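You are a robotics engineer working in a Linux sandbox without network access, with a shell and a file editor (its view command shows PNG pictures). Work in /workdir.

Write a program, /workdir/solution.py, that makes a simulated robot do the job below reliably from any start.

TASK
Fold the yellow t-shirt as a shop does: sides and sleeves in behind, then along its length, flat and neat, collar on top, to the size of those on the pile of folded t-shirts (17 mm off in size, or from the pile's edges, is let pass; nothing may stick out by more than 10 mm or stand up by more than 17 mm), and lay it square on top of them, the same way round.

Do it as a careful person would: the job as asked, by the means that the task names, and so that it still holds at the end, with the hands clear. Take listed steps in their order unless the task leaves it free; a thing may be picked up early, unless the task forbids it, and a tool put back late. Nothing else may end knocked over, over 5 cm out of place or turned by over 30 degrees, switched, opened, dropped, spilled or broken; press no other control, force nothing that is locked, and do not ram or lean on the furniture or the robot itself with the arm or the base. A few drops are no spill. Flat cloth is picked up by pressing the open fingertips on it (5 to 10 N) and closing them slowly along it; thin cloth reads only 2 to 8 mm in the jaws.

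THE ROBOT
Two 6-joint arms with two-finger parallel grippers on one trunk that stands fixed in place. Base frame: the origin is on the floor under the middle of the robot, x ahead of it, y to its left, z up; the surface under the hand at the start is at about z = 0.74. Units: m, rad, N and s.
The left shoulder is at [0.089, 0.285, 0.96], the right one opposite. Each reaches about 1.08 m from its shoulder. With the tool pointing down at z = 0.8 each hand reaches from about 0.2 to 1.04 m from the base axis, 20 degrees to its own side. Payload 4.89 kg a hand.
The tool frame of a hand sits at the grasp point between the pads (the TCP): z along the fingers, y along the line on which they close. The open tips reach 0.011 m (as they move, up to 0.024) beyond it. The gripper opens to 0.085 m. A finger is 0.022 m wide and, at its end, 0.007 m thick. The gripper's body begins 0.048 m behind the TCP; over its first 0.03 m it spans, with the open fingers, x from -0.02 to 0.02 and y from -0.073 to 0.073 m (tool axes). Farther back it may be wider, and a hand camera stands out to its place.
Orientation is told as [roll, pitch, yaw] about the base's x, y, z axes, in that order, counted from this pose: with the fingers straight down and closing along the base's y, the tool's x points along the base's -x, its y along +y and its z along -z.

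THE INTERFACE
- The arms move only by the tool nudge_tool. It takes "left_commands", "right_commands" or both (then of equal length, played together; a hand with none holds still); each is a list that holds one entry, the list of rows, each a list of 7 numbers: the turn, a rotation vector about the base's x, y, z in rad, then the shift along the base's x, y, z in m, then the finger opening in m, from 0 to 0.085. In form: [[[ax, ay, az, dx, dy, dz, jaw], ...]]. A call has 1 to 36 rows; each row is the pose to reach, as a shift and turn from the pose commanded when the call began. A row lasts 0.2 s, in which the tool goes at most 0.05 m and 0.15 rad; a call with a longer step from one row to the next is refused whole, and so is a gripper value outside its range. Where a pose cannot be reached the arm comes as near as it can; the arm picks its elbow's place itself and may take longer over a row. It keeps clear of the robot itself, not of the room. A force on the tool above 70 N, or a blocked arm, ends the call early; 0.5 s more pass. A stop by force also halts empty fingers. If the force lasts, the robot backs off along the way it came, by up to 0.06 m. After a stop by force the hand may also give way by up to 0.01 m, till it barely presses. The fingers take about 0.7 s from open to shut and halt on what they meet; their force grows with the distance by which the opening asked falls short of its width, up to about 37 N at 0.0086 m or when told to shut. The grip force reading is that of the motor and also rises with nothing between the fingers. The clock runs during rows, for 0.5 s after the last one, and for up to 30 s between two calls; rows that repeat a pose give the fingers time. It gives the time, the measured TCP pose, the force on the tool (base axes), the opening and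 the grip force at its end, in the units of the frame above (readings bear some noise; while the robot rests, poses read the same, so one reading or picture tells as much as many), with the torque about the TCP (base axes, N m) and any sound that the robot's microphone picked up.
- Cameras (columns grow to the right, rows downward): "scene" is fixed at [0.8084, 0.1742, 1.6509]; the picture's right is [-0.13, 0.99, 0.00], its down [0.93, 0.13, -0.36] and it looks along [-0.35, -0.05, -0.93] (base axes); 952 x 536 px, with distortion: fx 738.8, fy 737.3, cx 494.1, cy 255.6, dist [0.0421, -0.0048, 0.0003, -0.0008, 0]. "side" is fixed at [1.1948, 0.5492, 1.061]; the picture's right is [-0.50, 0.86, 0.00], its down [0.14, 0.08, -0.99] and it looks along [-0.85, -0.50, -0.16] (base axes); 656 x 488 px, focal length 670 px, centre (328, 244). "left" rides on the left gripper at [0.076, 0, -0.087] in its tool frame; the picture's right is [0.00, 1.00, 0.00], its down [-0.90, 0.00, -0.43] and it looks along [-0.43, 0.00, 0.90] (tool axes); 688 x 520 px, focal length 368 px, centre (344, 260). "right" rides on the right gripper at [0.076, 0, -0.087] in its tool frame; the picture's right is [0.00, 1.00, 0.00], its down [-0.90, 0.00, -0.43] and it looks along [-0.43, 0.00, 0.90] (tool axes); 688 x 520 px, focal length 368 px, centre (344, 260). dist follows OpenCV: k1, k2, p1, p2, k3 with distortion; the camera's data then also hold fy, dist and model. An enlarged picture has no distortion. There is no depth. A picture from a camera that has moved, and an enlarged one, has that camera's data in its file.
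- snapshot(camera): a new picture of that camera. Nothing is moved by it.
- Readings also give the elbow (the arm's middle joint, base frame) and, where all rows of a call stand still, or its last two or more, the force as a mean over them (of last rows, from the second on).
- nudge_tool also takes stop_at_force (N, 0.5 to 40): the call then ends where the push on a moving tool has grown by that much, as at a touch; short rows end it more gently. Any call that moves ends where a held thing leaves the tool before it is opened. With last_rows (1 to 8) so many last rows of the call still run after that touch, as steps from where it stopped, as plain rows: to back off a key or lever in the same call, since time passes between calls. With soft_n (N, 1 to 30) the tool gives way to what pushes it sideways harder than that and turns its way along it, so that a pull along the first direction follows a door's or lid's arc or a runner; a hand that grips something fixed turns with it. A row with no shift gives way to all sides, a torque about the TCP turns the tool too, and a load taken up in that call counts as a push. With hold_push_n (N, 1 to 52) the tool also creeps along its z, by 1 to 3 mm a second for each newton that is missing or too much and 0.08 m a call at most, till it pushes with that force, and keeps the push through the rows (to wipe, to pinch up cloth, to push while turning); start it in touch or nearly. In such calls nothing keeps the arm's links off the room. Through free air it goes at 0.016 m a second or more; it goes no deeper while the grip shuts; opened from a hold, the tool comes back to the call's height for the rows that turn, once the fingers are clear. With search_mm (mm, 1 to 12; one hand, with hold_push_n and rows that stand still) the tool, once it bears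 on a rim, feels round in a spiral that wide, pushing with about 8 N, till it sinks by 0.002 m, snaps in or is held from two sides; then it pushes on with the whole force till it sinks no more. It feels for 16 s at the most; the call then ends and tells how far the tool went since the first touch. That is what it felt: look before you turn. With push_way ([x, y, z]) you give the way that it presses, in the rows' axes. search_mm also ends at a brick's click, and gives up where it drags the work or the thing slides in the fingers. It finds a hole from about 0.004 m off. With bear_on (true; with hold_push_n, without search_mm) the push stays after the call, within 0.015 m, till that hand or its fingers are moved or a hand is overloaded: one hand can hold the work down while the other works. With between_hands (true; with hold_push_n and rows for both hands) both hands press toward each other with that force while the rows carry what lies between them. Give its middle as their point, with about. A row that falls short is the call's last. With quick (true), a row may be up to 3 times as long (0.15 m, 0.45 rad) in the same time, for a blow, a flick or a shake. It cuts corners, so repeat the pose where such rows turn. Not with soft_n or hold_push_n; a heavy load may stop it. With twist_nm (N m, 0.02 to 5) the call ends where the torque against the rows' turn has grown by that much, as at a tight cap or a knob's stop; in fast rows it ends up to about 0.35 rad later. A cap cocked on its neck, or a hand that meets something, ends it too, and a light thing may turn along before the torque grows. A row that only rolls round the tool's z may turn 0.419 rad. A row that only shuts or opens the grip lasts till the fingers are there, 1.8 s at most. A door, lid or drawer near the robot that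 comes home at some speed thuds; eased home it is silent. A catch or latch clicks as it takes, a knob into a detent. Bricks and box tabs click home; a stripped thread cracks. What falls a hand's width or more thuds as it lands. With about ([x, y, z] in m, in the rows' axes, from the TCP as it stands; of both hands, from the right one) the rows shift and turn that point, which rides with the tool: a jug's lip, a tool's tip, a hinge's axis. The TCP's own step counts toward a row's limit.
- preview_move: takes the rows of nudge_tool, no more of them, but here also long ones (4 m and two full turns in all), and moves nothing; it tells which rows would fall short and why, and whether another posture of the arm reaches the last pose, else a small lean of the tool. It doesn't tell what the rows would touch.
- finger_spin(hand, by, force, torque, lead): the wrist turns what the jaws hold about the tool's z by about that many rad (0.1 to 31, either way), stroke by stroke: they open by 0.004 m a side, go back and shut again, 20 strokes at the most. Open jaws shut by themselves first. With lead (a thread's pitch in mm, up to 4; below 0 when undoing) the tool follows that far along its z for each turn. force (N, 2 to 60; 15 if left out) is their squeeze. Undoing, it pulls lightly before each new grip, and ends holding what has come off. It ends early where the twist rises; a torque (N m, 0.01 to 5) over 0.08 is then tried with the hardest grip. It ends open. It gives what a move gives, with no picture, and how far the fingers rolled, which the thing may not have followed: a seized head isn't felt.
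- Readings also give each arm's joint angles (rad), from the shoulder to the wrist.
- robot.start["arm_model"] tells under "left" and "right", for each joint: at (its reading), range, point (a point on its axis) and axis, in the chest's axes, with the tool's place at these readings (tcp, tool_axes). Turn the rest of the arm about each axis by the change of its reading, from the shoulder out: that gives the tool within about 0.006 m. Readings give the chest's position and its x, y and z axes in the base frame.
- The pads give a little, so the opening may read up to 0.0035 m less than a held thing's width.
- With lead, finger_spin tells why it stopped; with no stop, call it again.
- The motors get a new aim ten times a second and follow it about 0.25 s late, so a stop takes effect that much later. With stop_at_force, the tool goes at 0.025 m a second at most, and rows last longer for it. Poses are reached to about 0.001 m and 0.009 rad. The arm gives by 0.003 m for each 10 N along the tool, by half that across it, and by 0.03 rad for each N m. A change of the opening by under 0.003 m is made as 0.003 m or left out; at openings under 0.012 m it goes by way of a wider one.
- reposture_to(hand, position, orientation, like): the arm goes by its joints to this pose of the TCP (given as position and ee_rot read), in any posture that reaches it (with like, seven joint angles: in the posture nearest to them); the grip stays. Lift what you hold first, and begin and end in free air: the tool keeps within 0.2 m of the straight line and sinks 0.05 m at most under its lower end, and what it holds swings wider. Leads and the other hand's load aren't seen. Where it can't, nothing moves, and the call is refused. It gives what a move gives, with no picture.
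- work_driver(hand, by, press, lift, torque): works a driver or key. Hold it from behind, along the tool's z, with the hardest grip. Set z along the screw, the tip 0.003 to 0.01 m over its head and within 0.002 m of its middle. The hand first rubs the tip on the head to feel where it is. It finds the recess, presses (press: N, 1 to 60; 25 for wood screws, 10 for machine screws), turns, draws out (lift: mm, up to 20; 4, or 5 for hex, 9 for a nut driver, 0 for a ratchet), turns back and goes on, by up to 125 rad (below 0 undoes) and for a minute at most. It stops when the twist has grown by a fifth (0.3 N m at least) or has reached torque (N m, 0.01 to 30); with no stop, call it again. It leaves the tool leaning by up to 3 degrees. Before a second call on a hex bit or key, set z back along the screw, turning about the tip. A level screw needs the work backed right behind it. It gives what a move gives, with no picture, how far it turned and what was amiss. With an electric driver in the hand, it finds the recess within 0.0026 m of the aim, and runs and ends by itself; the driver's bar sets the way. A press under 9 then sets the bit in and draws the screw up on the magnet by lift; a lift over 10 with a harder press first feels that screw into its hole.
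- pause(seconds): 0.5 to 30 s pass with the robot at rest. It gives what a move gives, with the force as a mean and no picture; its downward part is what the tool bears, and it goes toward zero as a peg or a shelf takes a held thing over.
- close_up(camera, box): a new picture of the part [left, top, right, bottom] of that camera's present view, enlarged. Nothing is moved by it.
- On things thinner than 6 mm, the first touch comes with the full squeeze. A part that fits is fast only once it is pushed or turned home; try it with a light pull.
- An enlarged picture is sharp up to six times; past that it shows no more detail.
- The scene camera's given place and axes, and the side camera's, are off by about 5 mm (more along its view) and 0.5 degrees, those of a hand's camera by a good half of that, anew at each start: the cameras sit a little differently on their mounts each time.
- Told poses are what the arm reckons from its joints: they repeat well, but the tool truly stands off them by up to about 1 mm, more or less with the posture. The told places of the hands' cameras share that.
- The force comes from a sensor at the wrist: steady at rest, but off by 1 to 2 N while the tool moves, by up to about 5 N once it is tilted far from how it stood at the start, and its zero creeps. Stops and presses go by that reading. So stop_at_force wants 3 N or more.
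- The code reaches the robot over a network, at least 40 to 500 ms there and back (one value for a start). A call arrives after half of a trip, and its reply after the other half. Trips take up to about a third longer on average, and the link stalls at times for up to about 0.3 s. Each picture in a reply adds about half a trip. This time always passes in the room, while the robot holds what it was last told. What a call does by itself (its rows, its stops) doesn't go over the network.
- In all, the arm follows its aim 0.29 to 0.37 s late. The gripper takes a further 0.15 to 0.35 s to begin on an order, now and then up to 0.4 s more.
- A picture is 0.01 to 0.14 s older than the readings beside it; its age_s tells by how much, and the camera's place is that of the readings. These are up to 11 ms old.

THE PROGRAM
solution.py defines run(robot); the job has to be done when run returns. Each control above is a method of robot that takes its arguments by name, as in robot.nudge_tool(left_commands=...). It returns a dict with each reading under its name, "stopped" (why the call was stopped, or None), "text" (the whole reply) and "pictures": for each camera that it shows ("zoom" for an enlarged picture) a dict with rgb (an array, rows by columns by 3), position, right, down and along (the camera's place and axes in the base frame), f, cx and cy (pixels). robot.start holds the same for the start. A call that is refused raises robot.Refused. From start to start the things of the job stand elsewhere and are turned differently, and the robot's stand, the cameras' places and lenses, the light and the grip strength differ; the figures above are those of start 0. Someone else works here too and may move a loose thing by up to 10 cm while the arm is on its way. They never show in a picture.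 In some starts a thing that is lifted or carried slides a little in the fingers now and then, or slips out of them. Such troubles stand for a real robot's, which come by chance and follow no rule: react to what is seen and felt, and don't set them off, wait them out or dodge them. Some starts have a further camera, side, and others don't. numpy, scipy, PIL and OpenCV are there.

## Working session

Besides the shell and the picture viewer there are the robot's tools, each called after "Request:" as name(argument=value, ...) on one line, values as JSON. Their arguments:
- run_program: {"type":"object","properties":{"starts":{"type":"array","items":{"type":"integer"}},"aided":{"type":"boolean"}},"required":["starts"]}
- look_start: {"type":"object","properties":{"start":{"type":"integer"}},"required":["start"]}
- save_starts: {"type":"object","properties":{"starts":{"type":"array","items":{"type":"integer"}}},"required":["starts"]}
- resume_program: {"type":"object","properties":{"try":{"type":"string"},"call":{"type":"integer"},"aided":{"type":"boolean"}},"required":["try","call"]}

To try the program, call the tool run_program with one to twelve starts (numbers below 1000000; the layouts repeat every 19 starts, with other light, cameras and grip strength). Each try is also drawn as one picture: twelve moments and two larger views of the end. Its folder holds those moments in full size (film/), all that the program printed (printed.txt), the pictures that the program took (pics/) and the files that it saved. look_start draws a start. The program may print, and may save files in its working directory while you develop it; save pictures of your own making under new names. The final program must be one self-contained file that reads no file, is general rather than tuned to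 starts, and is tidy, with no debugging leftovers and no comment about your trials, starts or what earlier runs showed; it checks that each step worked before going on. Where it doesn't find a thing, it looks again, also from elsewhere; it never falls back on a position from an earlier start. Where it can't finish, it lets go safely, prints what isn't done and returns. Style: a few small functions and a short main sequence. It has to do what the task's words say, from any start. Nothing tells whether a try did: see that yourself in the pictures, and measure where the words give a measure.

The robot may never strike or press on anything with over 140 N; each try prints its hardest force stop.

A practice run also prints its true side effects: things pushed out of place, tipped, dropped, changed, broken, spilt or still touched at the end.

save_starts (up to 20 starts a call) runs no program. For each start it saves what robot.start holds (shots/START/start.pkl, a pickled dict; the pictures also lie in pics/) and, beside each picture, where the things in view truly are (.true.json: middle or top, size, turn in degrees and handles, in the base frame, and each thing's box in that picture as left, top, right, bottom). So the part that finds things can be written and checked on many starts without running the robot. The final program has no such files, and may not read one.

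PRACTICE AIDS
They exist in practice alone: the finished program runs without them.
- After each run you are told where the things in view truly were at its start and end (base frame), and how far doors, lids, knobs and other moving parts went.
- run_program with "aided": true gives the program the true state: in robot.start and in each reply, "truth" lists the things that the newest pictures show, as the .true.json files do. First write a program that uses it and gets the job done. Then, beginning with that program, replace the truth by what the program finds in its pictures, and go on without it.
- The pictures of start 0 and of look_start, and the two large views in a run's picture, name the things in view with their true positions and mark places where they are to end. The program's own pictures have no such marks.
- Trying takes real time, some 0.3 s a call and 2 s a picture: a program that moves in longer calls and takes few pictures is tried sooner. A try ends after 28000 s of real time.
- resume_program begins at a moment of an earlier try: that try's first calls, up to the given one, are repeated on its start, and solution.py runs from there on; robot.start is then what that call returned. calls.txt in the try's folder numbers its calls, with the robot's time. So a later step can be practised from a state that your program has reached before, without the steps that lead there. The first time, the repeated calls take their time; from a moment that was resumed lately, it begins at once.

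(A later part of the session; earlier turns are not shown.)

```bash
cd /workdir && cat main.py
```

```text
"""Spread out a crumpled yellow t-shirt, fold it as a shop does and lay it on the pile.

Places and directions on the table are complex numbers x + iy of the base frame.
A hand's pose is [x, y, height of the shut fingertips over the table, yaw, lean x, lean y, opening].
"""
from itertools import product
from types import SimpleNamespace

import cv2
import numpy as np
from scipy.ndimage import gaussian_filter, gaussian_filter1d
from scipy.spatial import cKDTree
from scipy.spatial.transform import Rotation

HANDS = ("left", "right")
SIDE = {"left": 1, "right": -1}
OTHER = {"left": "right", "right": "left"}
BASE = {"left": 0.06 + 0.42j, "right": 0.06 - 0.42j}
BASE_Z, TABLE_Z, TABLE_DEPTH = 0.96, 0.74, 0.70
FINGERTIP, OPEN = 0.0245, 0.085
TOOL_DOWN = np.diag([-1.0, 1.0, -1.0])
UP = np.array([0.0, 0.0, 1.0])


class Setback(Exception):
    """A step did not work; the shirt has to be looked at anew."""


# ---------------------------------------------------------------- geometry

def unit(z):
    return z / (np.abs(z) + 1e-12)


def dot(a, b):
    return (a * np.conj(b)).real


def length(v):
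    return np.linalg.norm(v, axis=-1)


def space(z, height=0.0):
    return np.stack(np.broadcast_arrays(np.real(z), np.imag(z), height), -1)


def plane(p):
    return p[..., 0] + 1j * p[..., 1]


def pose(place, height, yaw, lean=0j, jaw=0.0):
    return np.array([place.real, place.imag, height, yaw, np.real(lean), np.imag(lean), jaw])


def moved(q, shift=0j, rise=0.0, jaw=None):
    q = q + pose(complex(shift), rise, 0.0)
    return q if jaw is None else np.r_[q[:6], jaw]


def tool_frames(poses):
    """TCP positions and tool axes of poses."""
    q = np.atleast_2d(poses)
    turn = Rotation.from_rotvec(space(-1j * plane(q[:, 4:6]))) * Rotation.from_rotvec(q[:, 3:4] * UP)
    axes = turn.as_matrix() @ TOOL_DOWN
    return q[:, :3] + TABLE_Z * UP - FINGERTIP * axes[:, :, 2], axes


def heading_to(hand, offset):
    """The direction of an arm's plane when its wrist is at an offset from its base."""
    return unit(offset) * np.exp(1j * SIDE[hand] * np.arcsin(np.minimum(1, 0.134 / np.abs(offset))))


def yaw_of(hand, place, ahead):
    """The yaw that turns the side opposite the camera to a direction, within the wrist's range."""
    heading = heading_to(hand, place - BASE[hand])
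    return np.angle(heading) + np.angle(ahead / heading)


# ---------------------------------------------------------------- the arms

HAND_BALLS = np.array([
    (0, 0, 0.005, 0.018), (0, 0.035, -0.04, 0.026), (0, -0.035, -0.04, 0.026), (0, 0.04, -0.07, 0.026),
    (0, -0.04, -0.07, 0.026), (0, 0, -0.105, 0.045), (0, 0, -0.16, 0.045), (0, 0, -0.21, 0.045),
    (0, 0, -0.262, 0.05), (0.08, 0, -0.095, 0.028), (-0.055, 0, -0.10, 0.03)])
RADII = np.r_[HAND_BALLS[:, 3], [0.05] * 4, [0.045] * 5, 0.07, 0.075]
UPPER_ARM, FOREARM, ARM_SPAN = 0.425, 0.392, 0.803


def posture(hand, poses):
    """How far the arm is stretched, its wrist roll, and the centres of balls that cover it."""
    tcp, axes = tool_frames(poses)
    side, base, fingers = SIDE[hand], space(BASE[hand], BASE_Z), axes[:, :, 2]
    wrist = tcp - 0.242 * fingers - base
    heading = heading_to(hand, plane(wrist))
    ahead, across = space(heading), side * space(1j * heading)
    link = side * np.cross(fingers, across)
    link /= length(link)[:, None]
    knuckle = wrist - 0.1 * link
    forearm_end = knuckle + 0.127 * across
    out, high = (forearm_end * ahead).sum(1), forearm_end[:, 2]
    span = np.hypot(out, high)
    lift = np.arctan2(high, out) + np.arccos(
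        np.clip((span ** 2 + UPPER_ARM ** 2 - FOREARM ** 2) / (2 * UPPER_ARM * span), -1, 1))
    elbow = UPPER_ARM * (np.cos(lift)[:, None] * ahead + np.sin(lift)[:, None] * UP)
    arm = [knuckle + 0.03 * link, knuckle - 0.02 * link, (knuckle + forearm_end) / 2, forearm_end + 0.015 * across]
    arm += [forearm_end + t * (elbow - forearm_end) for t in (0.18, 0.36, 0.54, 0.72, 0.88, 1)]
    arm.append(elbow - 0.14 * across)
    balls = np.concatenate([tcp[:, None] + np.einsum("nij,kj->nki", axes, HAND_BALLS[:, :3]),
                            np.stack(arm, 1) + base], 1)
    roll = np.arctan2(-(axes[:, :, 0] * np.cross(link, fingers)).sum(1), -(axes[:, :, 0] * link).sum(1))
    return span, roll, balls


def within_reach(hand, poses, way=None):
    """The poses, leaning away from the shoulder (or a given way) as far as it takes to reach them."""
    poses = np.atleast_2d(poses)
    outward = np.zeros_like(poses)
    outward[:, 4:6] = space(unit(plane(poses) - BASE[hand]) if way is None else way)[..., :2]
    outward[posture(hand, poses)[0] <= ARM_SPAN] = 0
    low, high = np.zeros((len(poses), 1)), np.full((len(poses), 1), 1.2)
    for _ in range(9 if outward.any() else 0):
        middle = (low + high) / 2
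        reached = posture(hand, poses + middle * outward)[0][:, None] <= ARM_SPAN
        low, high = np.where(reached, low, middle), np.where(reached, middle, high)
    return poses + high * outward


def timed(start, paths, speed=0.048, turn=0.14):
    """Rows that take the hands from their start poses through the paths, in step with each other."""
    count = max(len(path) for path in paths.values())
    keys = {h: np.array([start[h], *paths.get(h, [])]) for h in HANDS}
    keys = {h: np.pad(k, ((0, count + 1 - len(k)), (0, 0)), "edge") for h, k in keys.items()}
    fine, limit = {h: [keys[h][:1]] for h in HANDS}, []
    for i, step in enumerate(np.broadcast_to(speed, count)):
        change = {h: keys[h][i + 1] - keys[h][i] for h in HANDS}
        n = 1 + int(max(max(6 * length(d[:3]) / step, 6 * length(d[3:6]) / turn) for d in change.values()))
        for h in HANDS:
            fine[h].append(keys[h][i] + np.arange(1, n + 1)[:, None] / n * change[h])
        limit += [step] * n
    fine = {h: within_reach(h, np.concatenate(fine[h])) for h in HANDS}
    effort = 0
    for h in HANDS:
        tcp, axes = tool_frames(fine[h])
        turns = Rotation.from_matrix(axes[1:] @ axes[:-1].transpose(0, 2, 1)).magnitude()
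        effort = np.maximum(effort, np.maximum(length(np.diff(tcp, axis=0)) / limit, turns / turn))
    clock = np.r_[0, np.cumsum(effort + 1e-9)]
    n = int(np.ceil(clock[-1]))
    ticks = clock[-1] * np.arange(1, n + 1) / n
    return {h: np.stack([np.interp(ticks, clock, column) for column in fine[h].T], 1) for h in HANDS}


def clearance(rows, table):
    """The least room (m) that rows leave between the arms, to the wall and table, and in reach."""
    room, balls = [], {}
    for h in HANDS:
        span, roll, balls[h] = posture(h, rows[h])
        room += [10 * (ARM_SPAN + 0.006 - span.max()), 0.3 * (3.0 - np.abs(roll).max()),
                 (TABLE_DEPTH - table.local(plane(balls[h])).imag - RADII).min(),
                 (balls[h][:, 5:, 2] - RADII[5:]).min() - TABLE_Z + 0.01]
    apart = length(balls["left"][:, :, None] - balls["right"][:, None]) - RADII[:, None] - RADII
    return min(*room, apart.min())


class Arms:
    """Moves the two hands along checked paths and keeps track of where they are."""

    def __init__(self, robot, table):
        self.robot, self.table, self.reading = robot, table, robot.start
        self.pose, self.aim = {}, {}
        for h in HANDS:
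            self.take_reading(h)

    def take_reading(self, hand):
        axes = Rotation.from_euler("xyz", self.reading[hand + "_ee_rot"]).as_matrix() @ TOOL_DOWN
        tip = np.array(self.reading[hand + "_position"]) + FINGERTIP * axes[:, 2] - TABLE_Z * UP
        lean = unit(plane(axes[:, 2])) * np.arccos(np.clip(-axes[2, 2], -1, 1))
        ahead = -plane(Rotation.from_rotvec(space(1j * lean)).apply(axes[:, 0]))
        jaw = self.pose[hand][6] if hand in self.pose else min(OPEN, self.reading[hand + "_gripper_width"])
        self.pose[hand] = self.aim[hand] = pose(plane(tip), tip[2], yaw_of(hand, plane(tip), ahead), lean, jaw)

    def room(self, paths, start=None):
        return clearance(timed(start or self.aim, paths), self.table)

    def move(self, paths, speed=0.048, **options):
        """Follows the paths; returns whether a stop that was asked for ended the move."""
        rows = timed(self.aim, paths, speed)
        if clearance(rows, self.table) < min(0.012, clearance(self.pose, self.table) - 0.003):
            raise Setback("no room for a move")
        touched = self.play({h: rows[h] for h in paths}, **options)
        if not touched and not options:
            self.aim.update({h: path[-1] for h, path in paths.items()})
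        return touched

    def play(self, rows, **options):
        for first in range(0, len(next(iter(rows.values()))), 36):
            commands = {}
            for h, poses in rows.items():
                part = np.asarray(poses[first:first + 36])
                tcp, axes = tool_frames(np.vstack([self.pose[h], part]))
                turns = Rotation.from_matrix(axes[1:] @ axes[0].T).as_rotvec()
                commands[h + "_commands"] = [np.c_[turns, tcp[1:] - tcp[0], np.clip(part[:, 6], 0, OPEN)].tolist()]
                self.pose[h] = self.aim[h] = part[-1]
            self.reading = self.robot.nudge_tool(**commands, **options)
            stopped = self.reading["stopped"]
            short = any(length(tool_frames(self.pose[h])[0][0] - self.reading[h + "_position"]) > 0.012 for h in rows)
            if stopped or short or "hold_push_n" in options:
                for h in rows:
                    self.take_reading(h)
            if stopped and "stop_at_force" in options and "as was asked" in stopped:
                return True
            if stopped or short and "hold_push_n" not in options:
                raise Setback(stopped or "a hand fell short of its aim")
        return False

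    def holds(self, hand):
        return self.pose[hand][6] == 0 and self.reading[hand + "_gripper_width"] > 0.0007

    def picture(self, camera):
        return self.robot.snapshot(camera=camera)["pictures"][camera]


# ---------------------------------------------------------------- seeing

def project(picture, points):
    """Pixel places of points in space."""
    d = points - np.asarray(picture["position"])
    depth = np.maximum(d @ np.asarray(picture["along"]), 1e-3)
    x, y = d @ np.asarray(picture["right"]) / depth, d @ np.asarray(picture["down"]) / depth
    if picture.get("dist") is not None:
        k1, k2, p1, p2, k3 = picture["dist"]
        r2 = np.minimum(x * x + y * y, 1.5)
        gain = 1 + k1 * r2 + k2 * r2 ** 2 + k3 * r2 ** 3
        x, y = x * gain + 2 * p1 * x * y + p2 * (r2 + 2 * x * x), y * gain + p1 * (r2 + 2 * y * y) + 2 * p2 * x * y
    columns, rows = picture["f"] * x + picture["cx"], picture.get("fy", picture["f"]) * y + picture["cy"]
    return np.clip(columns, -9, 9999).astype(np.float32), np.clip(rows, -9, 9999).astype(np.float32)


def hsv(rgb):
    return cv2.cvtColor(rgb, cv2.COLOR_RGB2HSV).astype(int).transpose(2, 0, 1)


class Table:
    """The table's corner next to the robot; local places are u + iv, u along its front, v toward the wall."""

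    def __init__(self, pictures):
        grid = np.add.outer(np.arange(-0.3, 1.3, 0.005), 1j * np.arange(-1.1, 1.1, 0.005))
        floor = top = 0
        for picture in pictures:
            hue, saturation, value = hsv(cv2.GaussianBlur(picture["rgb"], (0, 0), 1))
            wood = ((hue < 16) | (hue > 170)) & (saturation > 75) & (value > 25) & (value < 175)
            pale = (saturation < 85) & (value > 95) & ~wood
            pixels = project(picture, space(grid, TABLE_Z))
            floor = np.minimum(1, floor + cv2.remap(wood.astype(np.float32), *pixels, cv2.INTER_LINEAR))
            top = np.minimum(1, top + cv2.remap(pale.astype(np.float32), *pixels, cv2.INTER_LINEAR))
        top = top * (1 - floor)
        edge = (cv2.dilate(floor, np.ones((3, 3))) > 0.5) & (top > 0.5)
        slope = np.gradient(cv2.GaussianBlur(top - floor, (0, 0), 2))
        points, inward = grid[edge], unit(slope[0] + 1j * slope[1])[edge]

        def border(direction):
            votes, bins = np.histogram(dot(points[dot(inward, direction) > 0.9], direction), np.arange(-1.5, 1.5, 0.004))
            votes = np.convolve(votes, [1, 2, 1], "same")
            return np.sqrt(votes.max()), (bins[votes.argmax()] + 0.002) * direction

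        self.along = max(np.exp(1j * np.radians(np.arange(-90, 180, 0.5))), key=lambda d: border(d)[0] + border(-1j * d)[0])
        self.back = -1j * self.along
        self.corner = border(self.along)[1] + border(self.back)[1]

    def place(self, local):
        return self.corner + self.along * np.conj(local)

    def local(self, place):
        return np.conj((place - self.corner) / self.along)


def top_view(pictures, grid, height):
    """What hand pictures show above the fingers, as seen from straight above a grid of places."""
    points = space(grid, TABLE_Z + height)
    view, nearest = np.zeros(grid.shape + (3,), np.uint8), np.full(grid.shape, np.inf)
    for picture in pictures:
        columns, rows = project(picture, points)
        high, wide = picture["rgb"].shape[:2]
        distance = length(points - picture["position"])
        better = (columns >= 0) & (columns < wide - 1) & (rows >= 0) & (rows < 0.58 * high) & (distance < nearest)
        view[better] = cv2.remap(picture["rgb"], columns, rows, cv2.INTER_LINEAR)[better]
        nearest[better] = distance[better]
    return view


def is_yellow(rgb):
    hue, saturation, value = hsv(rgb)
    return (hue > 14) & (hue < 34) & (saturation > 135) & (value > 50)


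def largest_patch(mask, grid):
    """The largest patch of a mask: its filled area and its outline with outward normals."""
    mask = cv2.morphologyEx(mask.astype(np.uint8), cv2.MORPH_OPEN, np.ones((3, 3)))
    contours = cv2.findContours(mask, cv2.RETR_EXTERNAL, cv2.CHAIN_APPROX_NONE)[0]
    if not contours:
        return None
    contour = max(contours, key=cv2.contourArea)
    filled = cv2.drawContours(np.zeros_like(mask), [contour], 0, 1, -1).astype(bool)
    points = grid[contour[:, 0, 1], contour[:, 0, 0]]
    smooth = gaussian_filter1d(points, 6, mode="wrap")
    normals = 1j * unit(np.roll(smooth, 1) - np.roll(smooth, -1))
    normals *= np.sign(dot(points - points.mean(), normals).sum())
    return SimpleNamespace(filled=filled, area=filled.sum() * abs(grid[0, 1] - grid[0, 0]) ** 2, centre=grid[filled].mean(),
                           points=gaussian_filter1d(points, 1.5, mode="wrap"), normals=normals)


# Half the outline of the flat shirt: from between the collar's tips, real part up, imaginary part sideways.
CUFF_TOP, CUFF_BOTTOM, HEM_CORNER = -0.114 + 0.25j, -0.194 + 0.195j, -0.42 + 0.152j
HALF_OUTLINE = [("neck", -0.019), ("neck", -0.0135 + 0.03j), ("shoulder", 0.0515j), ("shoulder", -0.0095 + 0.061j),
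                ("shoulder", -0.0235 + 0.089j), ("sleeve", -0.041 + 0.133j), ("sleeve", -0.052 + 0.155j),
                ("cuff", CUFF_TOP), ("armpit", CUFF_BOTTOM), ("side", -0.18 + 0.158j), ("hem", HEM_CORNER),
                (None, HEM_CORNER.real)]


def mirrored(z, side):
    return z.real + 1j * side * np.imag(z)


def make_pattern():
    rows = []
    for (part, a), (_, b) in zip(HALF_OUTLINE, HALF_OUTLINE[1:]):
        n = round(abs(b - a) / 0.004)
        rows += [(mirrored(a + (k + 0.5) / n * (b - a), side), mirrored(-1j * unit(b - a), side), part, side,
                  {"neck": 2.5, "shoulder": 2.0, "side": 0.6, "hem": 0.6}.get(part, 1.0))
                 for k in range(n) for side in (1, -1)]
    return SimpleNamespace(**dict(zip(("points", "normals", "part", "side", "weight"), map(np.array, zip(*rows)))))


PATTERN = make_pattern()


def settle_pattern(patch, tree, neck, up):
    """Draws the pattern onto the outline; gives its place and how well each of its points is met."""
    for slack in (0.015, 0.01, 0.007, 0.005, 0.004, 0.004, 0.006):
        points, normals = neck + up * PATTERN.points, up * PATTERN.normals
        distance, nearest = tree.query(space(points))
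        met = np.exp(-(distance / slack) ** 2 / 2) * (dot(normals, patch.normals[nearest]) > 0.85)
        slopes = np.c_[normals.real, normals.imag, dot(1j * (points - neck), normals)]
        weighted = slopes.T * met * PATTERN.weight
        dx, dy, turn = np.linalg.solve(weighted @ slopes + np.diag([0.1, 0.1, 0.002]),
                                       weighted @ dot(patch.points[nearest] - points, normals))
        neck, up = neck + dx + 1j * dy, up * np.exp(1j * turn)
    return neck, up, met


def fit_pattern(patch):
    """The place of the flat pattern that explains most of a shirt's outline."""
    points, normals, guesses = patch.points[::4], patch.normals[::4], []
    for up in np.exp(1j * np.radians(np.arange(0, 360, 3))):
        i, j = np.nonzero(dot(normals[:, None], up * PATTERN.normals) > 0.95)
        chest = points[i] - up * (PATTERN.points[j] + 0.15) - patch.centre
        votes = gaussian_filter(np.histogram2d(chest.real, chest.imag, 100, [[-0.25, 0.25]] * 2, weights=PATTERN.weight[j])[0], 1)
        row, column = np.unravel_index(votes.argmax(), votes.shape)
        guesses.append((votes.max(), patch.centre + 0.005 * complex(row - 49.5, column - 49.5) + 0.15 * up, up))
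    peaks = [g for k, g in enumerate(guesses) if g[0] >= max(guesses[k - 1][0], guesses[(k + 1) % len(guesses)][0])]
    tree = cKDTree(space(patch.points))
    fits = [settle_pattern(patch, tree, neck, up) for _, neck, up in sorted(peaks, key=lambda g: -g[0])[:12]]
    return max(fits, key=lambda fit: fit[2] @ PATTERN.weight)


class Shirt:
    """The yellow shirt in a view from above."""

    def __init__(self, view, grid, patch):
        self.points, self.normals, self.centre, self.area = patch.points, patch.normals, patch.centre, patch.area
        self.neck, self.up, self.met = fit_pattern(patch)
        hue, saturation, value = hsv(view)
        printed = patch.filled & (saturation > 70) & (value > 40) & ((hue < 7) | (hue > 85))
        self.face_up = printed.sum() * abs(grid[0, 1] - grid[0, 0]) ** 2 > 2e-4

    def shows(self, part, side=0):
        """How much of a part of the pattern the outline follows, from 0 to 1."""
        return self.met[(PATTERN.part == part) & (PATTERN.side != -side)].mean()

    def place(self, local, side=1):
        return self.neck + self.up * mirrored(local, side)

    def edge_near(self, place):
        k = np.abs(self.points - place).argmin()
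        return self.points[k], self.normals[k]

    def farthest(self, direction):
        return self.points[dot(self.points, direction).argmax()]


# ---------------------------------------------------------------- looking about

def rest_pose(arms, hand):
    """A pose beside the table from which the hand is out of the way."""
    table = arms.table
    choices = [pose(BASE[hand] + 0.42 * np.exp(1j * a), 0.32, a, jaw=OPEN) for a in SIDE[hand] * np.arange(-0.6, 0.7, 0.1)]
    wall = [TABLE_DEPTH - (table.local(plane(posture(hand, q)[2])).imag + RADII).max() for q in choices]
    return choices[max(k for k, room in enumerate(wall) if room >= min(0.06, max(wall)))]


def travel(arms, goals, height=0.2):
    """Takes empty hands to poses by a free way; the hand that has no goal goes to rest."""
    goals = {h: goals[h] if h in goals else rest_pose(arms, h) for h in HANDS}
    raised = {h: moved(arms.aim[h], rise=max(0.0, min(height, goals[h][2]) - arms.aim[h][2])) for h in HANDS}
    rest = {h: rest_pose(arms, h) for h in HANDS}
    ways = [{h: [raised[h], goals[h]] for h in HANDS}]
    ways += [{h: [raised[h], goals[h]], OTHER[h]: [raised[OTHER[h]], raised[OTHER[h]], goals[OTHER[h]]]} for h in HANDS]
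    ways.append({h: [raised[h], rest[h], goals[h]] for h in HANDS})
    rooms = []
    for way in ways:
        rooms.append(arms.room(way))
        if rooms[-1] > 0.03:
            break
    arms.move(ways[int(np.argmax(rooms))])


def survey(arms, leans=(-0.35, 0.2)):
    """Pictures of the free end of the table from above."""
    table, pictures = arms.table, []
    for lean in leans:
        travel(arms, {"right": pose(table.place(0.22 + 0.28j), 0.40, np.angle(table.along), lean * table.along, OPEN)})
        pictures.append(arms.picture("right"))
    return pictures


def see_shirt(arms):
    grid = arms.table.place(np.add.outer(np.arange(0.9, -0.1, -0.001), 1j * np.arange(-0.08, 0.72, 0.001)))
    view = top_view(survey(arms), grid, 0.002)
    patch = largest_patch(is_yellow(view), grid)
    if patch is None or patch.area < 0.01:
        raise Setback("the yellow t-shirt is not in view")
    return Shirt(view, grid, patch)


# ---------------------------------------------------------------- gripping

def fingertip_shortfall(opening):
    return FINGERTIP - np.interp(opening, [0, 0.02, 0.04, 0.06, 0.085], [0.0245, 0.0247, 0.023, 0.0193, 0.011])


def edge_grips(hand, edge, outward, bite=0.028, tilt=0j):
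    """Poses with one open finger just outside an edge of the cloth and one pressing on it.

    Far out the hand leans along its pads, for which it may have to turn a little against the edge.
    """
    opening = bite + 0.009
    for twist in (0, 0.25, -0.25, 0.5, -0.5):
        closing = outward * np.exp(1j * twist)
        place = edge - (bite - opening / 2) * closing
        pads = 1j * closing * np.sign(dot(1j * closing, place - BASE[hand]))
        q = within_reach(hand, pose(place, 0.0, np.angle(pads), pads * dot(tilt, pads) - 0.05 * closing, opening), pads)[0]
        if length(q[4:6]) < 0.6:
            q[2] = 0.009 * abs(tool_frames(q)[1][0, 2, 0]) - fingertip_shortfall(opening) - 0.0005
            grips = [np.r_[q[:3], yaw_of(hand, place, ahead), q[4:]] for ahead in (pads, -pads)]
            return sorted(grips, key=lambda grip: abs(posture(hand, grip)[1][0]))
    return []


def pinch(arms, grips, outwards):
    """Presses the open fingertips on the cloth and shuts them, the inner finger staying where it is."""
    travel(arms, {h: moved(q, rise=0.11) for h, q in grips.items()})
    arms.move({h: [moved(q, rise=0.008), q] for h, q in grips.items()}, speed=[0.035, 0.005])
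    rows = {}
    for h, q in grips.items():
        openings, closing = np.r_[np.linspace(q[6], 0.013, 5)[1:], 0, 0], 1j * np.exp(1j * q[3])
        inward = -closing * np.sign(dot(closing, outwards[h]))
        rows[h] = [moved(q, inward * (q[6] - w) / 2, fingertip_shortfall(q[6]) - fingertip_shortfall(w), w) for w in openings]
    arms.play(rows)
    if not all(arms.holds(h) for h in grips):
        let_go(arms, {h: 0j for h in grips})
        raise Setback("a pinch came up empty")


def let_go(arms, away):
    """Opens the hands and draws them off the cloth."""
    arms.play({h: [moved(arms.pose[h], jaw=0.03)] for h in away})
    arms.move({h: [moved(arms.aim[h], shift, 0.015), moved(arms.aim[h], shift, 0.09)] for h, shift in away.items()}, speed=[0.02, 0.045])


# ---------------------------------------------------------------- spreading the shirt out

def strain(hand, places, easy):
    """A cost that grows as places get hard to reach."""
    distance = np.abs(places - BASE[hand])
    return (np.maximum(0, distance - easy) / 0.12) ** 2 + 400 * np.maximum(0, distance - 1.01) + 30 * np.maximum(0, 0.38 - distance)


def lay_choices(table, pile, hold):
    """Ends and directions for dragging a hanging shirt out flat, the best first."""
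    ends = table.place(np.add.outer(np.arange(0.0, 0.56, 0.015), 1j * np.arange(0.05, 0.6, 0.015))).reshape(-1, 1)
    across = np.exp(1j * np.radians(np.arange(15, 166, 5)))
    turned = hold.body * across / hold.across
    forward = 1j * across * np.sign(dot(1j * across, turned))
    forward = {True: forward, False: -forward, None: np.r_[forward, -forward]}[hold.flip]
    across = np.resize(across, forward.shape)
    cost = (np.angle(across / hold.across) / 1.5) ** 2 + (np.angle(across / 1j) / 1.2) ** 4 + 0 * ends.real
    for h in HANDS:
        end = ends + SIDE[h] * hold.half * across
        cost += strain(h, end, 0.88) + 0.5 * strain(h, end - (hold.drop + 0.05) * forward, 0.8)
        cost += 2 * strain(h, end - hold.drop * forward, 0.82)
    for corner in hold.footprint:
        for side in (1, -1):
            spot = ends + forward * mirrored(corner, side)
            local = table.local(spot)
            for margin in (local.real, local.imag, TABLE_DEPTH - 0.1 - local.imag, 0.55 - local.real):
                cost += (np.maximum(0, 0.04 - margin) / 0.025) ** 2
    order = np.argsort(cost, axis=None)[np.arange(25) ** 2]
    return [(cost[i, j], ends[i, 0], forward[j], across[j]) for i, j in zip(*np.unravel_index(order, cost.shape))]


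def lay_paths(hold, grips, end, forward, across, half):
    """Paths that lift the gripped cloth, and that drag it out along the table."""
    lift, drag = {}, {}
    for h, q in grips.items():
        yaw = q[3] + np.angle(across / hold.across)
        if hold.square:
            yaw += np.angle((np.exp(1j * yaw) / forward) ** 2) / 2
        finish, tilt = end + SIDE[h] * half * across, -SIDE[h] * hold.tilt * across
        begin = finish - (hold.drop + 0.05) * forward
        top = pose(begin, hold.drop + 0.04, yaw, tilt)
        middle = np.mean([plane(g) for g in grips.values()])
        lift[h] = [moved(q, rise=0.05, jaw=0)]
        for t in (0.25, 0.5, 0.75):
            step = lift[h][0] + t * (top - lift[h][0])
            centre = middle + t * (end - (hold.drop + 0.05) * forward - middle)
            step[:2] = space(centre + SIDE[h] * half * hold.across * (across / hold.across) ** t)[:2]
            step[2] = 0.05 + (hold.drop - 0.01) * t ** 0.6
            lift[h].append(step)
        lift[h].append(top)
        drag[h] = [pose(begin + 0.02 * forward, hold.drop, yaw, tilt), pose(finish - 0.09 * forward, 0.08, yaw, tilt - 0.3 * forward),
                   pose(finish, 0.012, yaw, tilt - 0.5 * forward)]
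    return lift, drag


def plan_lay(arms, pile, edges, body, **hold):
    """The cheapest safe way to take two edges (place, outward normal) and lay the shirt out by them."""
    plans = []
    for pair in (edges, edges[::-1]):
        edge = dict(zip(HANDS, pair))
        line = edge["left"][0] - edge["right"][0]
        plan = SimpleNamespace(across=unit(line), body=body, outwards={h: edge[h][1] for h in HANDS}, **hold)
        plan.tilt = float(np.clip(3 * (0.15 - abs(line) / 2), 0, 0.25))
        options = [edge_grips(h, *edge[h], plan.bite, -SIDE[h] * plan.tilt * plan.across) for h in HANDS]
        options = [dict(zip(HANDS, grips)) for grips in product(*options)]
        options = [grips for grips in options if clearance(grips, arms.table) > 0.02]
        for choice, plan.grips in product(lay_choices(arms.table, pile, plan), options):
            cost, plan.end, plan.forward, plan.turned = choice
            lift, drag = lay_paths(plan, plan.grips, plan.end, plan.forward, plan.turned, min(plan.half, abs(line) / 2))
            wide = lay_paths(plan, plan.grips, plan.end, plan.forward, plan.turned, plan.half)[1]
            if all(arms.room({h: lift[h] + path[h] for h in HANDS}, plan.grips) > 0.02 for path in (drag, wide)):
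                plan.cost = cost + sum(strain(h, edge[h][0], 0.88) for h in HANDS)
                plans.append(plan)
                break
    return min(plans, key=lambda p: p.cost, default=None)


def lay_out(arms, plan):
    """Takes the shirt in both hands, pulls it taut and drags it out flat."""
    pinch(arms, plan.grips, plan.outwards)
    held = {h: arms.pose[h] for h in HANDS}
    apart = lambda: abs(plane(arms.pose["left"]) - plane(arms.pose["right"])) / 2
    route = (plan, held, plan.end, plan.forward, plan.turned)
    arms.move(lay_paths(*route, min(plan.half, apart()))[0])
    half = apart()
    if plan.half > half + 0.003:
        taut = arms.move({h: path[-1:] for h, path in lay_paths(*route, plan.half)[0].items()}, stop_at_force=3)
        half = apart() - 0.005 * taut
    arms.move(lay_paths(*route, half)[1])
    let_go(arms, {h: 0.03 * plan.forward for h in HANDS})


def by_shoulders(arms, pile, shirt, flip, wide=0.095):
    edges = [(shirt.edge_near(shirt.place(-0.026 + 1j * wide, side))[0], shirt.up * mirrored(unit(1 + 0.4j), side)) for side in (1, -1)]
    return plan_lay(arms, pile, edges, -shirt.up, flip=flip, half=wide - 0.008, drop=0.39, bite=0.028, square=True,
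                    footprint=[0.03 + 0.1j, -0.1 + 0.2j, -0.39 + 0.155j])


def by_hem(arms, pile, shirt, flip):
    corners = [shirt.farthest(shirt.up * (-1 + 0.8j * side)) for side in (1, -1)]
    along = unit(corners[0] - corners[1])
    edges = [(shirt.edge_near(corner - 0.022 * side * along + 0.004j * along)[0], 1j * along) for corner, side in zip(corners, (1, -1))]
    return plan_lay(arms, pile, edges, shirt.up, flip=flip, half=0.13, drop=0.41, bite=0.028, square=True,
                    footprint=[0.01 + 0.155j, -0.3 + 0.25j, -0.41 + 0.07j])


def by_ends(arms, pile, shirt, skip=0):
    """Takes two corners of a heap that lie far apart."""
    n = len(shirt.points)
    bulge = dot(2 * shirt.points - np.roll(shirt.points, 25) - np.roll(shirt.points, -25), shirt.normals)
    corners = [k for k in range(n) if bulge[k] > 0.008 and bulge[k] == bulge[np.arange(k - 20, k + 21) % n].max()]
    pairs = sorted(((a, b) for a in corners for b in corners if a < b),
                   key=lambda ab: -abs(shirt.points[ab[0]] - shirt.points[ab[1]]) - bulge[list(ab)].sum())
    for pair in pairs[skip:skip + 5]:
        edges = [(shirt.points[k], shirt.normals[k]) for k in pair]
        plan = plan_lay(arms, pile, edges, 1j * unit(edges[0][0] - edges[1][0]), flip=None, half=0.24, drop=0.34, bite=0.036,
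                        square=False, footprint=[0.24j, -0.33 + 0.12j])
        if plan:
            return plan
    return None
```

```bash
cd /workdir && cat tools/hooks.py tools/mock2.py tools/grid.py tools/tops.py tools/sheet.py tools/geo.py; ls runs/011_start0 runs/011_start0/pics; cat runs/011_start0/calls.txt | cut -c1-200; cat runs/011_start5/log.txt | tail -30
```

```text
import sys,time,os,re; sys.path.insert(0,'/workdir')
import numpy as np, cv2, main
from main import *
def say(*a):
    with open('log.txt','a') as f: print(*a,file=f)
def start_no(): return int(re.findall(r'start(\d+)',os.getcwd())[-1])
def run_no(): return int(re.findall(r'runs/(\d+)',os.getcwd())[-1])
def saved_table(i=None):
    import pickle
    s=pickle.load(open(f'/workdir/shots/{(start_no() if i is None else i)%19}/start.pkl','rb'))
    return Table([s['pictures'][c] for c in ('scene','left','right')])
S=SimpleNamespace(n=0,k=0,truth={},t0=time.time())
def keep(r):
    for t in (r.get('truth') or []): S.truth[t['name']]=t
def truth(name):
    for n,t in S.truth.items():
        if name in n: return t
def caller():
    f=sys._getframe(2); out=[]
    while f and f.f_code.co_name!='run' and len(out)<6:
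        if f.f_code.co_name not in('play','move','picture','<lambda>','call'): out.append(f.f_code.co_name)
        f=f.f_back
    return '<'.join(out[:3])
class Logged:
    def __init__(s,r):
        s.r=r; s.start=r.start; s.Refused=r.Refused; keep(r.start); say('begin',time.ctime())
    def __getattr__(s,name):
        def call(**kw):
            r=getattr(s.r,name)(**kw); S.n+=1; keep(r); t=truth('yellow')
            if name=='nudge_tool':
                say(f"[{S.n} t={r.get('clock')} w={time.time()-S.t0:.0f}] {caller()}",*[f"| {h[0]} {r[h+'_position']} F{r[h+'_force']} j{r[h+'_gripper_width']}" for h in HANDS if h+'_commands' in kw],(r.get('stopped') or '')[:110])
            else: say(f'[{S.n}] {name}',kw,caller())
            if t and name!='nudge_tool': say('      K',t.get('own_corners'),'n',t.get('neck'),'top',t['top_z'],'open',t.get('lies_open'),'size',t.get('size'))
            return r
        return call
def save(name,rgb):
    S.k+=1; cv2.imwrite(f'top{S.k:02d}_{name}.png',rgb[...,::-1])
def px(grid,z):
    a=(z-grid[0,0]); return int(round(dot(a,grid[0,1]-grid[0,0])/abs(grid[0,1]-grid[0,0])**2)),int(round(dot(a,grid[1,0]-grid[0,0])/abs(grid[1,0]-grid[0,0])**2))
_init=Shirt.__init__
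def init(s,view,grid,patch):
    _init(s,view,grid,patch); im=view.copy()
    for q,m in list(zip(s.neck+s.up*PATTERN.points,s.met))[::3]: cv2.circle(im,px(grid,q),2,(0,255,0) if m>.5 else (255,0,0),-1)
    save('shirt',im[230:])
    say('   SHIRT area %.3f up %s score %.0f'%(s.area,s.face_up,s.met@PATTERN.weight),{p:(round(float(s.shows(p,1)),2),round(float(s.shows(p,-1)),2)) for p in ('neck','shoulder','sleeve','cuff','armpit','side','hem')})
Shirt.__init__=init
def tell(arms,plan):
    if plan is None: return say('   NO PLAN')
    t=arms.table; say('   PLAN cost %.2f end %s forward %.0f grips'%(plan.cost,np.round(t.local(plan.end),3),np.degrees(np.angle(np.conj(plan.forward/t.along)))),{h:(np.round(t.local(plane(q)),3),q[3:6].round(2)) for h,q in plan.grips.items()})
import sys,os,pickle,glob,json; sys.path[:0]=['/workdir/tools','/workdir']
import numpy as np, geo
from base import ik,Rot,R0,norm,HANDS
class Mock:
    class Refused(Exception): pass
    def __init__(s,i,pics):
        s.start=pickle.load(open(f'/workdir/shots/{i%19}/start.pkl','rb')); s.st=dict(s.start); s.pics=pics; s.k=0
        s.start['truth']=[t for f in glob.glob(f'/workdir/shots/{i%19}/pics/*.true.json') for t in json.load(open(f))['things']]
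        s.p={h:np.array(s.start[h+'_position']) for h in HANDS}; s.R={h:R0 for h in HANDS}; s.st['stopped']=None
    def nudge_tool(s,**kw):
        for h in HANDS:
            if h+'_commands' not in kw: continue
            rows=np.array(kw[h+'_commands'][0]); n=len(rows); assert 0<n<=36
            P=s.p[h]+rows[:,3:6]; R=Rot.from_rotvec(rows[:,:3]).as_matrix()@s.R[h]
            dp=norm(np.diff(np.vstack([s.p[h],P]),axis=0)); RR=np.concatenate([s.R[h][None],R])
            dr=Rot.from_matrix(RR[1:]@RR[:-1].transpose(0,2,1)).magnitude(); q=3 if kw.get('quick') else 1
            assert dp.max()<=0.05*q and dr.max()<=0.15*q,(dp.max(),dr.max())
            k=ik(h,P,R)
            if k['D'].max()>0.812 or abs(k['q6']).max()>3.0: print('   REACH',h,k['D'].max(),abs(k['q6']).max())
            s.p[h],s.R[h]=P[-1],R[-1]
            s.st[h+'_position']=P[-1].round(4).tolist(); s.st[h+'_ee_rot']=Rot.from_matrix(R[-1]@R0.T).as_euler('xyz').tolist(); s.st[h+'_gripper_width']=max(rows[-1,6],0.004)
        s.st['clock']=round(s.st['clock']+0.2*n+0.7,1)
        return dict(s.st)
    def snapshot(s,camera):
        p=geo.loadpic(s.pics[s.k%len(s.pics)]); s.k+=1
        return dict(s.st,pictures={camera:p})
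    def pause(s,seconds): return dict(s.st)
if __name__=='__main__':
    st=int(sys.argv[1]); d=f'/tmp/runs/999_start{st}'; os.makedirs(d,exist_ok=True)
    pics=[os.path.abspath(f) for a in sys.argv[2:] for f in sorted(glob.glob('/workdir/runs/'+a))]
    os.chdir(d); open('log.txt','w')
    import solution
    m=Mock(st,pics); solution.run(m); print('clock',m.st['clock']); os.system(r'grep -v "^\[" log.txt | grep -v "   K " | cut -c1-250')
import sys,glob,cv2,numpy as np,os
H=int(sys.argv[1]); rows=[]
for d in sorted(glob.glob('runs/'+sys.argv[2]),key=lambda d:(d.split('_')[0],int(d.split('start')[1]))):
    ims=[]
    for f in sorted(f for p in (sys.argv[3] if len(sys.argv)>3 else 'top*.png').split(',') for f in glob.glob(d+'/'+p)):
        im=cv2.imread(f); im=cv2.resize(im,(int(im.shape[1]*H/im.shape[0]),H),interpolation=cv2.INTER_AREA)
        cv2.putText(im,d[5:].replace('_start','s')+' '+os.path.basename(f)[:-4].replace('top',''),(4,14),0,0.45,(0,0,255),1); ims.append(im)
    n=int(sys.argv[4]) if len(sys.argv)>4 else 99
    rows+=[np.hstack(ims[i:i+n]) for i in range(0,len(ims),n)]
W=max(r.shape[1] for r in rows)
cv2.imwrite('viz/a.jpg',np.vstack([np.pad(r,((0,0),(0,W-r.shape[1]),(0,0))) for r in rows]),[1,88])
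import sys,glob; sys.path.insert(0,'/workdir/tools')
import cv2,numpy as np,os
H=int(sys.argv[1]); n=int(sys.argv[3]); ims=[]
for pat in sys.argv[2].split(','):
  for f in sorted(glob.glob('runs/'+pat)):
    im=cv2.imread(f); im=cv2.resize(im,(int(im.shape[1]*H/im.shape[0]),H),interpolation=cv2.INTER_AREA)
    t=f.split('/'); cv2.putText(im,t[1].replace('_start','s')+' '+os.path.basename(f)[:-4],(4,14),0,0.5,(0,0,255),1); ims.append(im)
R=[np.hstack(ims[i:i+n]) for i in range(0,len(ims),n)]; W=max(r.shape[1] for r in R)
cv2.imwrite('viz/a.jpg',np.vstack([np.pad(r,((0,0),(0,W-r.shape[1]),(0,0))) for r in R]),[1,88])
import sys,glob,cv2,numpy as np,os
def sheet(rows,out,H=260,W=None):
    R=[]
    for r in rows:
        ims=[]
        for f in r:
            im=cv2.imread(f) if isinstance(f,str) else f
            im=cv2.resize(im,(int(im.shape[1]*H/im.shape[0]),H),interpolation=cv2.INTER_AREA)
            if isinstance(f,str):
                t=f.split('/'); cv2.putText(im,t[1].replace('_start','s')+' '+os.path.basename(f)[:-4],(4,14),0,0.45,(0,0,255),1)
            ims.append(im)
        if ims: R.append(np.hstack(ims))
    W=max(r.shape[1] for r in R)
    cv2.imwrite(out,np.vstack([np.pad(r,((0,0),(0,W-r.shape[1]),(0,0))) for r in R]),[1,88])
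if __name__=='__main__':
    H=int(sys.argv[1]); pats=sys.argv[3].split(',')
    rows=[]
    for d in sorted(glob.glob('runs/'+sys.argv[2])):
        fs=sorted(set(f for p in pats for f in glob.glob(f'{d}/pics/{p}.png') if not os.path.basename(f).startswith('000')))
        rows.append(fs)
    sheet(rows,'viz/a.jpg',H)
import numpy as np, cv2, pickle, json
def project(p, P):
    d=np.asarray(P,float)-np.asarray(p['position'])
    z=d@np.asarray(p['along']); x=d@np.asarray(p['right'])/z; y=d@np.asarray(p['down'])/z
    if p.get('dist') is not None:
        k1,k2,p1,p2,k3=p['dist']; r2=np.minimum(x*x+y*y,1.5); g=1+k1*r2+k2*r2*r2+k3*r2**3
        x,y=x*g+2*p1*x*y+p2*(r2+2*x*x), y*g+p1*(r2+2*y*y)+2*p2*x*y
    u=p['f']*x+p['cx']; v=p.get('fy',p['f'])*y+p['cy']
    return np.stack([np.where(z>0.02,u,-1e4),np.where(z>0.02,v,-1e4)],-1)
def ortho(p,x0,x1,y0,y1,res,z=0.74):
    # image: up=+x, left=+y
    xs=np.arange(x1,x0,-res); ys=np.arange(y1,y0,-res)
    X,Y=np.meshgrid(xs,ys,indexing='ij')
    uv=project(p,np.stack([X,Y,np.full_like(X,z)],-1)).astype(np.float32)
    im=cv2.remap(p['rgb'],uv[...,0],uv[...,1],cv2.INTER_LINEAR)
    h,w=p['rgb'].shape[:2]
    ok=(uv[...,0]>=0)&(uv[...,0]<w-1)&(uv[...,1]>=0)&(uv[...,1]<h-1)
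    return im,ok
def loadpic(path):
    p=json.load(open(path[:-4]+'.json')); p['rgb']=cv2.imread(path)[:,:,::-1].copy()
    for k in ('position','right','down','along'): p[k]=np.array(p[k])
    return p
def rays(p,uv):
    uv=np.asarray(uv,float); x=(uv[...,0]-p['cx'])/p['f']; y=(uv[...,1]-p['cy'])/p.get('fy',p['f'])
    if p.get('dist') is not None:
        q=cv2.undistortPoints(np.stack([x,y],-1).reshape(-1,1,2),np.eye(3),np.array(p['dist'],float)).reshape(uv.shape); x,y=q[...,0],q[...,1]
    return x[...,None]*p['right']+y[...,None]*p['down']+p['along']
def hit(p,uv,z=0.74):
    d=rays(p,uv); return p['position']+d*((z-p['position'][2])/d[...,2])[...,None]
runs/011_start0:
calls.txt
film
film.png
log.txt
pics
printed.txt
solution.py
top01_shirt.png
top02_shirt.png
top03_shirt.png
top04_shirt.png
top05_shirt.png

runs/011_start0/pics:
000_left.json
000_left.png
000_right.json
000_right.png
000_scene.json
000_scene.png
000_side.json
000_side.png
002_right.json
002_right.png
004_right.json
004_right.png
020_right.json
020_right.png
022_right.json
022_right.png
035_right.json
035_right.png
037_right.json
037_right.png
051_right.json
051_right.png
053_right.json
053_right.png
064_right.json
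064_right.png
066_right.json
066_right.png
1 2.5 s nudge_tool
2 2.8 s snapshot
3 4.9 s nudge_tool
4 5.3 s snapshot
5 10.5 s nudge_tool
6 12.6 s nudge_tool
7 14.9 s nudge_tool
8 19.1 s nudge_tool
9 24.5 s nudge_tool
10 28.0 s nudge_tool
11 29.8 s nudge_tool
12 31.7 s nudge_tool
13 35.6 s nudge_tool
14 36.0 s snapshot
15 38.0 s nudge_tool
16 38.4 s snapshot
17 44.5 s nudge_tool
18 46.6 s nudge_tool
19 48.8 s nudge_tool
20 52.7 s nudge_tool
21 56.7 s nudge_tool
22 58.3 s nudge_tool
23 60.2 s nudge_tool
24 65.3 s nudge_tool
25 65.7 s snapshot
26 67.8 s nudge_tool
27 68.2 s snapshot
28 74.4 s nudge_tool
29 76.4 s nudge_tool
30 79.4 s nudge_tool
31 82.7 s nudge_tool
32 84.4 s nudge_tool
33 88.3 s nudge_tool
34 90.2 s nudge_tool
35 92.3 s nudge_tool
36 96.9 s nudge_tool
37 97.3 s snapshot
38 99.4 s nudge_tool
39 99.7 s snapshot
40 104.6 s nudge_tool
41 106.7 s nudge_tool
42 109.6 s nudge_tool
43 113.7 s nudge_tool
44 115.6 s nudge_tool
45 117.4 s nudge_tool
46 123.7 s nudge_tool
47 124.1 s snapshot
48 126.2 s nudge_tool
49 126.5 s snapshot
   SHIRT area 0.034 up False score 103 {'neck': (0.0, 0.85), 'shoulder': (0.0, 0.63), 'sleeve': (0.0, 0.82), 'cuff': (0.0, 0.43), 'armpit': (0.0, 0.57), 'side': (0.0, 0.0), 'hem': (0.0, 0.0)}
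DO ends
   PLAN cost 3.86 end (0.165+0.32j) forward 150 grips {'left': (np.complex128(0.319+0.266j), array([-1.1 ,  0.24, -0.36])), 'right': (np.complex128(0.537+0.258j), array([-1.68, -0.05, -0.01]))}
[5 t=13.4 w=19] travel<pinch<lay_out | l [0.539, -0.4628, 0.8732] F[1.3, -0.7, 1.8] j0.0464 | r [0.7637, -0.4633, 0.8713] F[0.6, -0.1, 0.0] j0.0452 
[6 t=15.4 w=41] pinch<lay_out | l [0.5397, -0.4639, 0.7677] F[0.8, -0.1, 9.3] j0.0467 | r [0.7641, -0.4629, 0.7643] F[0.0, -0.2, 6.1] j0.0456 
[7 t=17.5 w=81] pinch<lay_out | l [0.5589, -0.4546, 0.7712] F[-0.6, -2.0, 9.8] j0.0065 | r [0.7428, -0.4611, 0.7678] F[1.8, 0.2, 6.0] j0.0029 
[8 t=20.7 w=126] lay_out | l [0.679, -0.248, 1.1423] F[0.9, -0.5, 0.9] j0.0047 | r [0.7735, -0.408, 1.1441] F[0.6, -0.1, -0.6] j0.0025 
[9 t=23.5 w=169] lay_out | l [0.6621, -0.2185, 1.1429] F[2.3, -2.6, 0.5] j0.0047 | r [0.7916, -0.4408, 1.1437] F[-1.0, 2.0, -0.5] j0.0025 stopped in row 2 (right hand): the force on the tool changed by as much as was asked; the commanded pose now l
[10 t=26.6 w=217] lay_out | l [0.4007, -0.3802, 0.8436] F[2.0, -0.3, 0.4] j0.0047 | r [0.518, -0.5919, 0.8409] F[-1.7, 1.6, 0.4] j0.0025 
SETBACK a hand fell short of its aim
[11 t=28.2 w=243] let_go | l [0.4003, -0.3797, 0.8438] F[1.5, 0.5, 0.9] j0.03 | r [0.5178, -0.5921, 0.8406] F[-1.4, 0.2, 0.8] j0.0304 
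[12 t=29.7 w=255] let_go | l [0.4004, -0.3796, 0.9335] F[1.4, 0.1, 0.9] j0.03 | r [0.5182, -0.5921, 0.9305] F[-1.2, 0.2, 0.4] j0.0304 
[13 t=35.3 w=262] travel<survey<see_shirt | l [0.4061, 0.6569, 1.0843] F[-0.3, 0.0, 0.5] j0.0832 | r [0.4544, -0.4864, 1.1625] F[2.1, -0.9, -0.7] j0.0851 
[14] snapshot {'camera': 'right'} survey<see_shirt
      K [[0.476, -0.288, 0.742], [0.675, -0.275, 0.746], [0.702, -0.538, 0.752], [0.472, -0.407, 0.741]] n [0.501, -0.615, 0.745] top 0.78 open 0.6 size None
[15 t=37.6 w=267] travel<survey<see_shirt | l [0.4064, 0.6568, 1.0844] F[0.4, -0.1, 0.7] j0.0832 | r [0.4416, -0.4869, 1.1635] F[-0.3, -0.3, 0.1] j0.0851 
[16] snapshot {'camera': 'right'} survey<see_shirt
      K [[0.476, -0.288, 0.742], [0.675, -0.275, 0.746], [0.702, -0.538, 0.752], [0.472, -0.407, 0.741]] n [0.501, -0.615, 0.745] top 0.78 open 0.6 size None
   SHIRT area 0.089 up False score 130 {'neck': (0.55, 0.81), 'shoulder': (0.77, 0.3), 'sleeve': (0.56, 0.0), 'cuff': (0.17, 0.0), 'armpit': (0.0, 0.0), 'side': (0.0, 0.29), 'hem': (0.0, 0.0)}
DO ends
   PLAN cost 0.34 end (0.12+0.305j) forward 160 grips {'left': (np.complex128(0.434+0.068j), array([-0.92, -0.02, -0.05])), 'right': (np.complex128(0.307+0.42j), array([ 0.16, -0.01,  0.05]))}
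[17 t=44.7 w=278] travel<pinch<lay_out | l [0.6594, -0.2718, 0.8717] F[-0.2, -0.1, 0.6] j0.0452 | r [0.5335, -0.6283, 0.8709] F[0.5, 0.3, 0.2] j0.0445 
[18 t=46.7 w=291] pinch<lay_out | l [0.6602, -0.2727, 0.7641] F[-1.6, 0.2, 4.3] j0.0452 | r [0.5329, -0.6282, 0.7626] F[0.4, -0.4, 4.4] j0.0445 
[19 t=48.9 w=320] pinch<lay_out | l [0.6434, -0.2862, 0.7667] F[0.9, 0.9, 4.7] j0.0036 | r [0.5297, -0.6068, 0.7658] F[0.3, -1.9, 7.1] j0.0025 
[20 t=52.7 w=382] lay_out | l [0.6509, -0.2156, 1.1441] F[1.4, -0.7, 0.8] j0.0036 | r [0.7693, -0.5369, 1.144] F[0.2, -0.1, -0.3] j0.0025 
[21 t=56.1 w=427] lay_out | l [0.636, -0.17, 1.1449] F[1.5, -2.4, 0.2] j0.0036 | r [0.7879, -0.5847, 1.1434] F[-0.9, 2.4, 0.3] j0.0025 stopped in row 2 (right hand): the force on the tool changed by as much as was asked; the commanded pose now l
[22 t=59.9 w=484] lay_out | l [0.3504, -0.2807, 0.8451] F[1.6, -0.8, 0.4] j0.0036 | r [0.4916, -0.6862, 0.84] F[-1.5, 1.5, 1.1] j0.0025 
SETBACK a hand fell short of its aim
[23 t=62.5 w=516] let_go | l [0.3504, -0.2807, 0.8452] F[1.3, 0.8, 0.5] j0.0296 | r [0.4908, -0.6858, 0.8401] F[-1.2, 0.4, 0.8] j0.0304 
[24 t=63.9 w=518] let_go | l [0.3502, -0.2802, 0.8752] F[0.9, 1.4, 0.9] j0.0296 | r [0.4902, -0.6852, 0.8708] F[-3.0, 0.6, 1.6] j0.0304 stopped in row 3 (left hand): the arm was blocked (arm near the other arm); the commanded pose is now the meas
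```

View /workdir/start0/pics/000_scene.png

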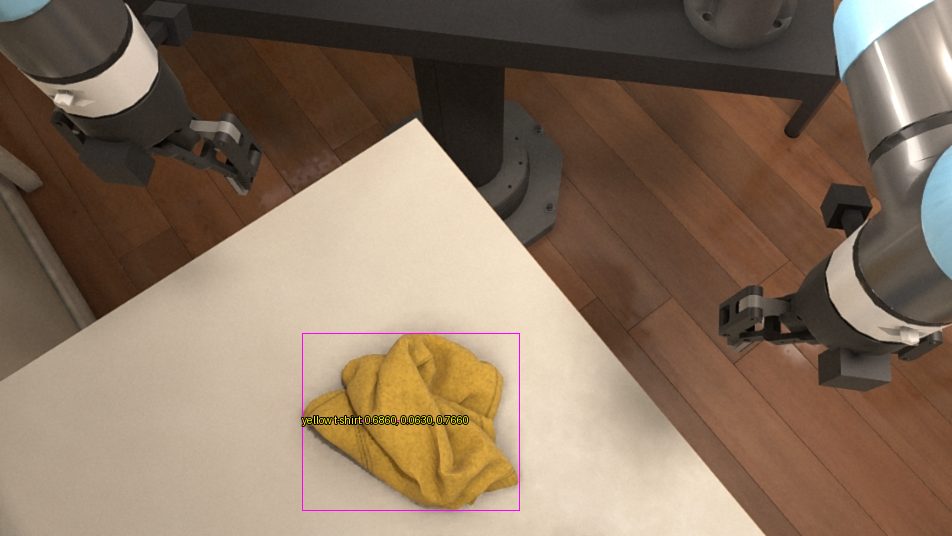

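```bash
cd /workdir && python3 tools/grid.py 300 '011_*' && cat shots/0/pics/000_scene.true.json | python3 -m json.tool | head -120
```

```text
{
    "time_s": 0.0,
    "things": [
        {
            "name": "yellow t-shirt",
            "centre": [
                0.686,
                0.063,
                0.766
            ],
            "corners": [
                [
                    0.622,
                    0.161,
                    0.745
                ],
                [
                    0.588,
                    0.041,
                    0.771
                ],
                [
                    0.706,
                    -0.071,
                    0.747
                ],
                [
                    0.782,
                    0.126,
                    0.748
                ]
            ],
            "top_z": 0.813,
            "own_corners": [
                [
                    0.696,
                    0.046,
                    0.741
                ],
                [
                    0.706,
                    0.113,
                    0.741
                ],
                [
                    0.712,
                    0.154,
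                    0.745
                ],
                [
                    0.691,
                    -0.036,
                    0.741
                ]
            ],
            "lies_open": 0.24,
            "neck": [
                0.759,
                0.152,
                0.741
            ],
            "box": [
                302,
                333,
                519,
                510
            ]
        },
        {
            "name": "folded blue t-shirt",
            "centre": [
                0.931,
                0.26,
                0.771
            ],
            "size": [
                0.189,
                0.229,
                0.021
            ],
            "yaw": -137.0,
            "tilt": 0,
            "foot_top_z": [
                0.761,
                0.782
            ]
        }
    ]
}
```

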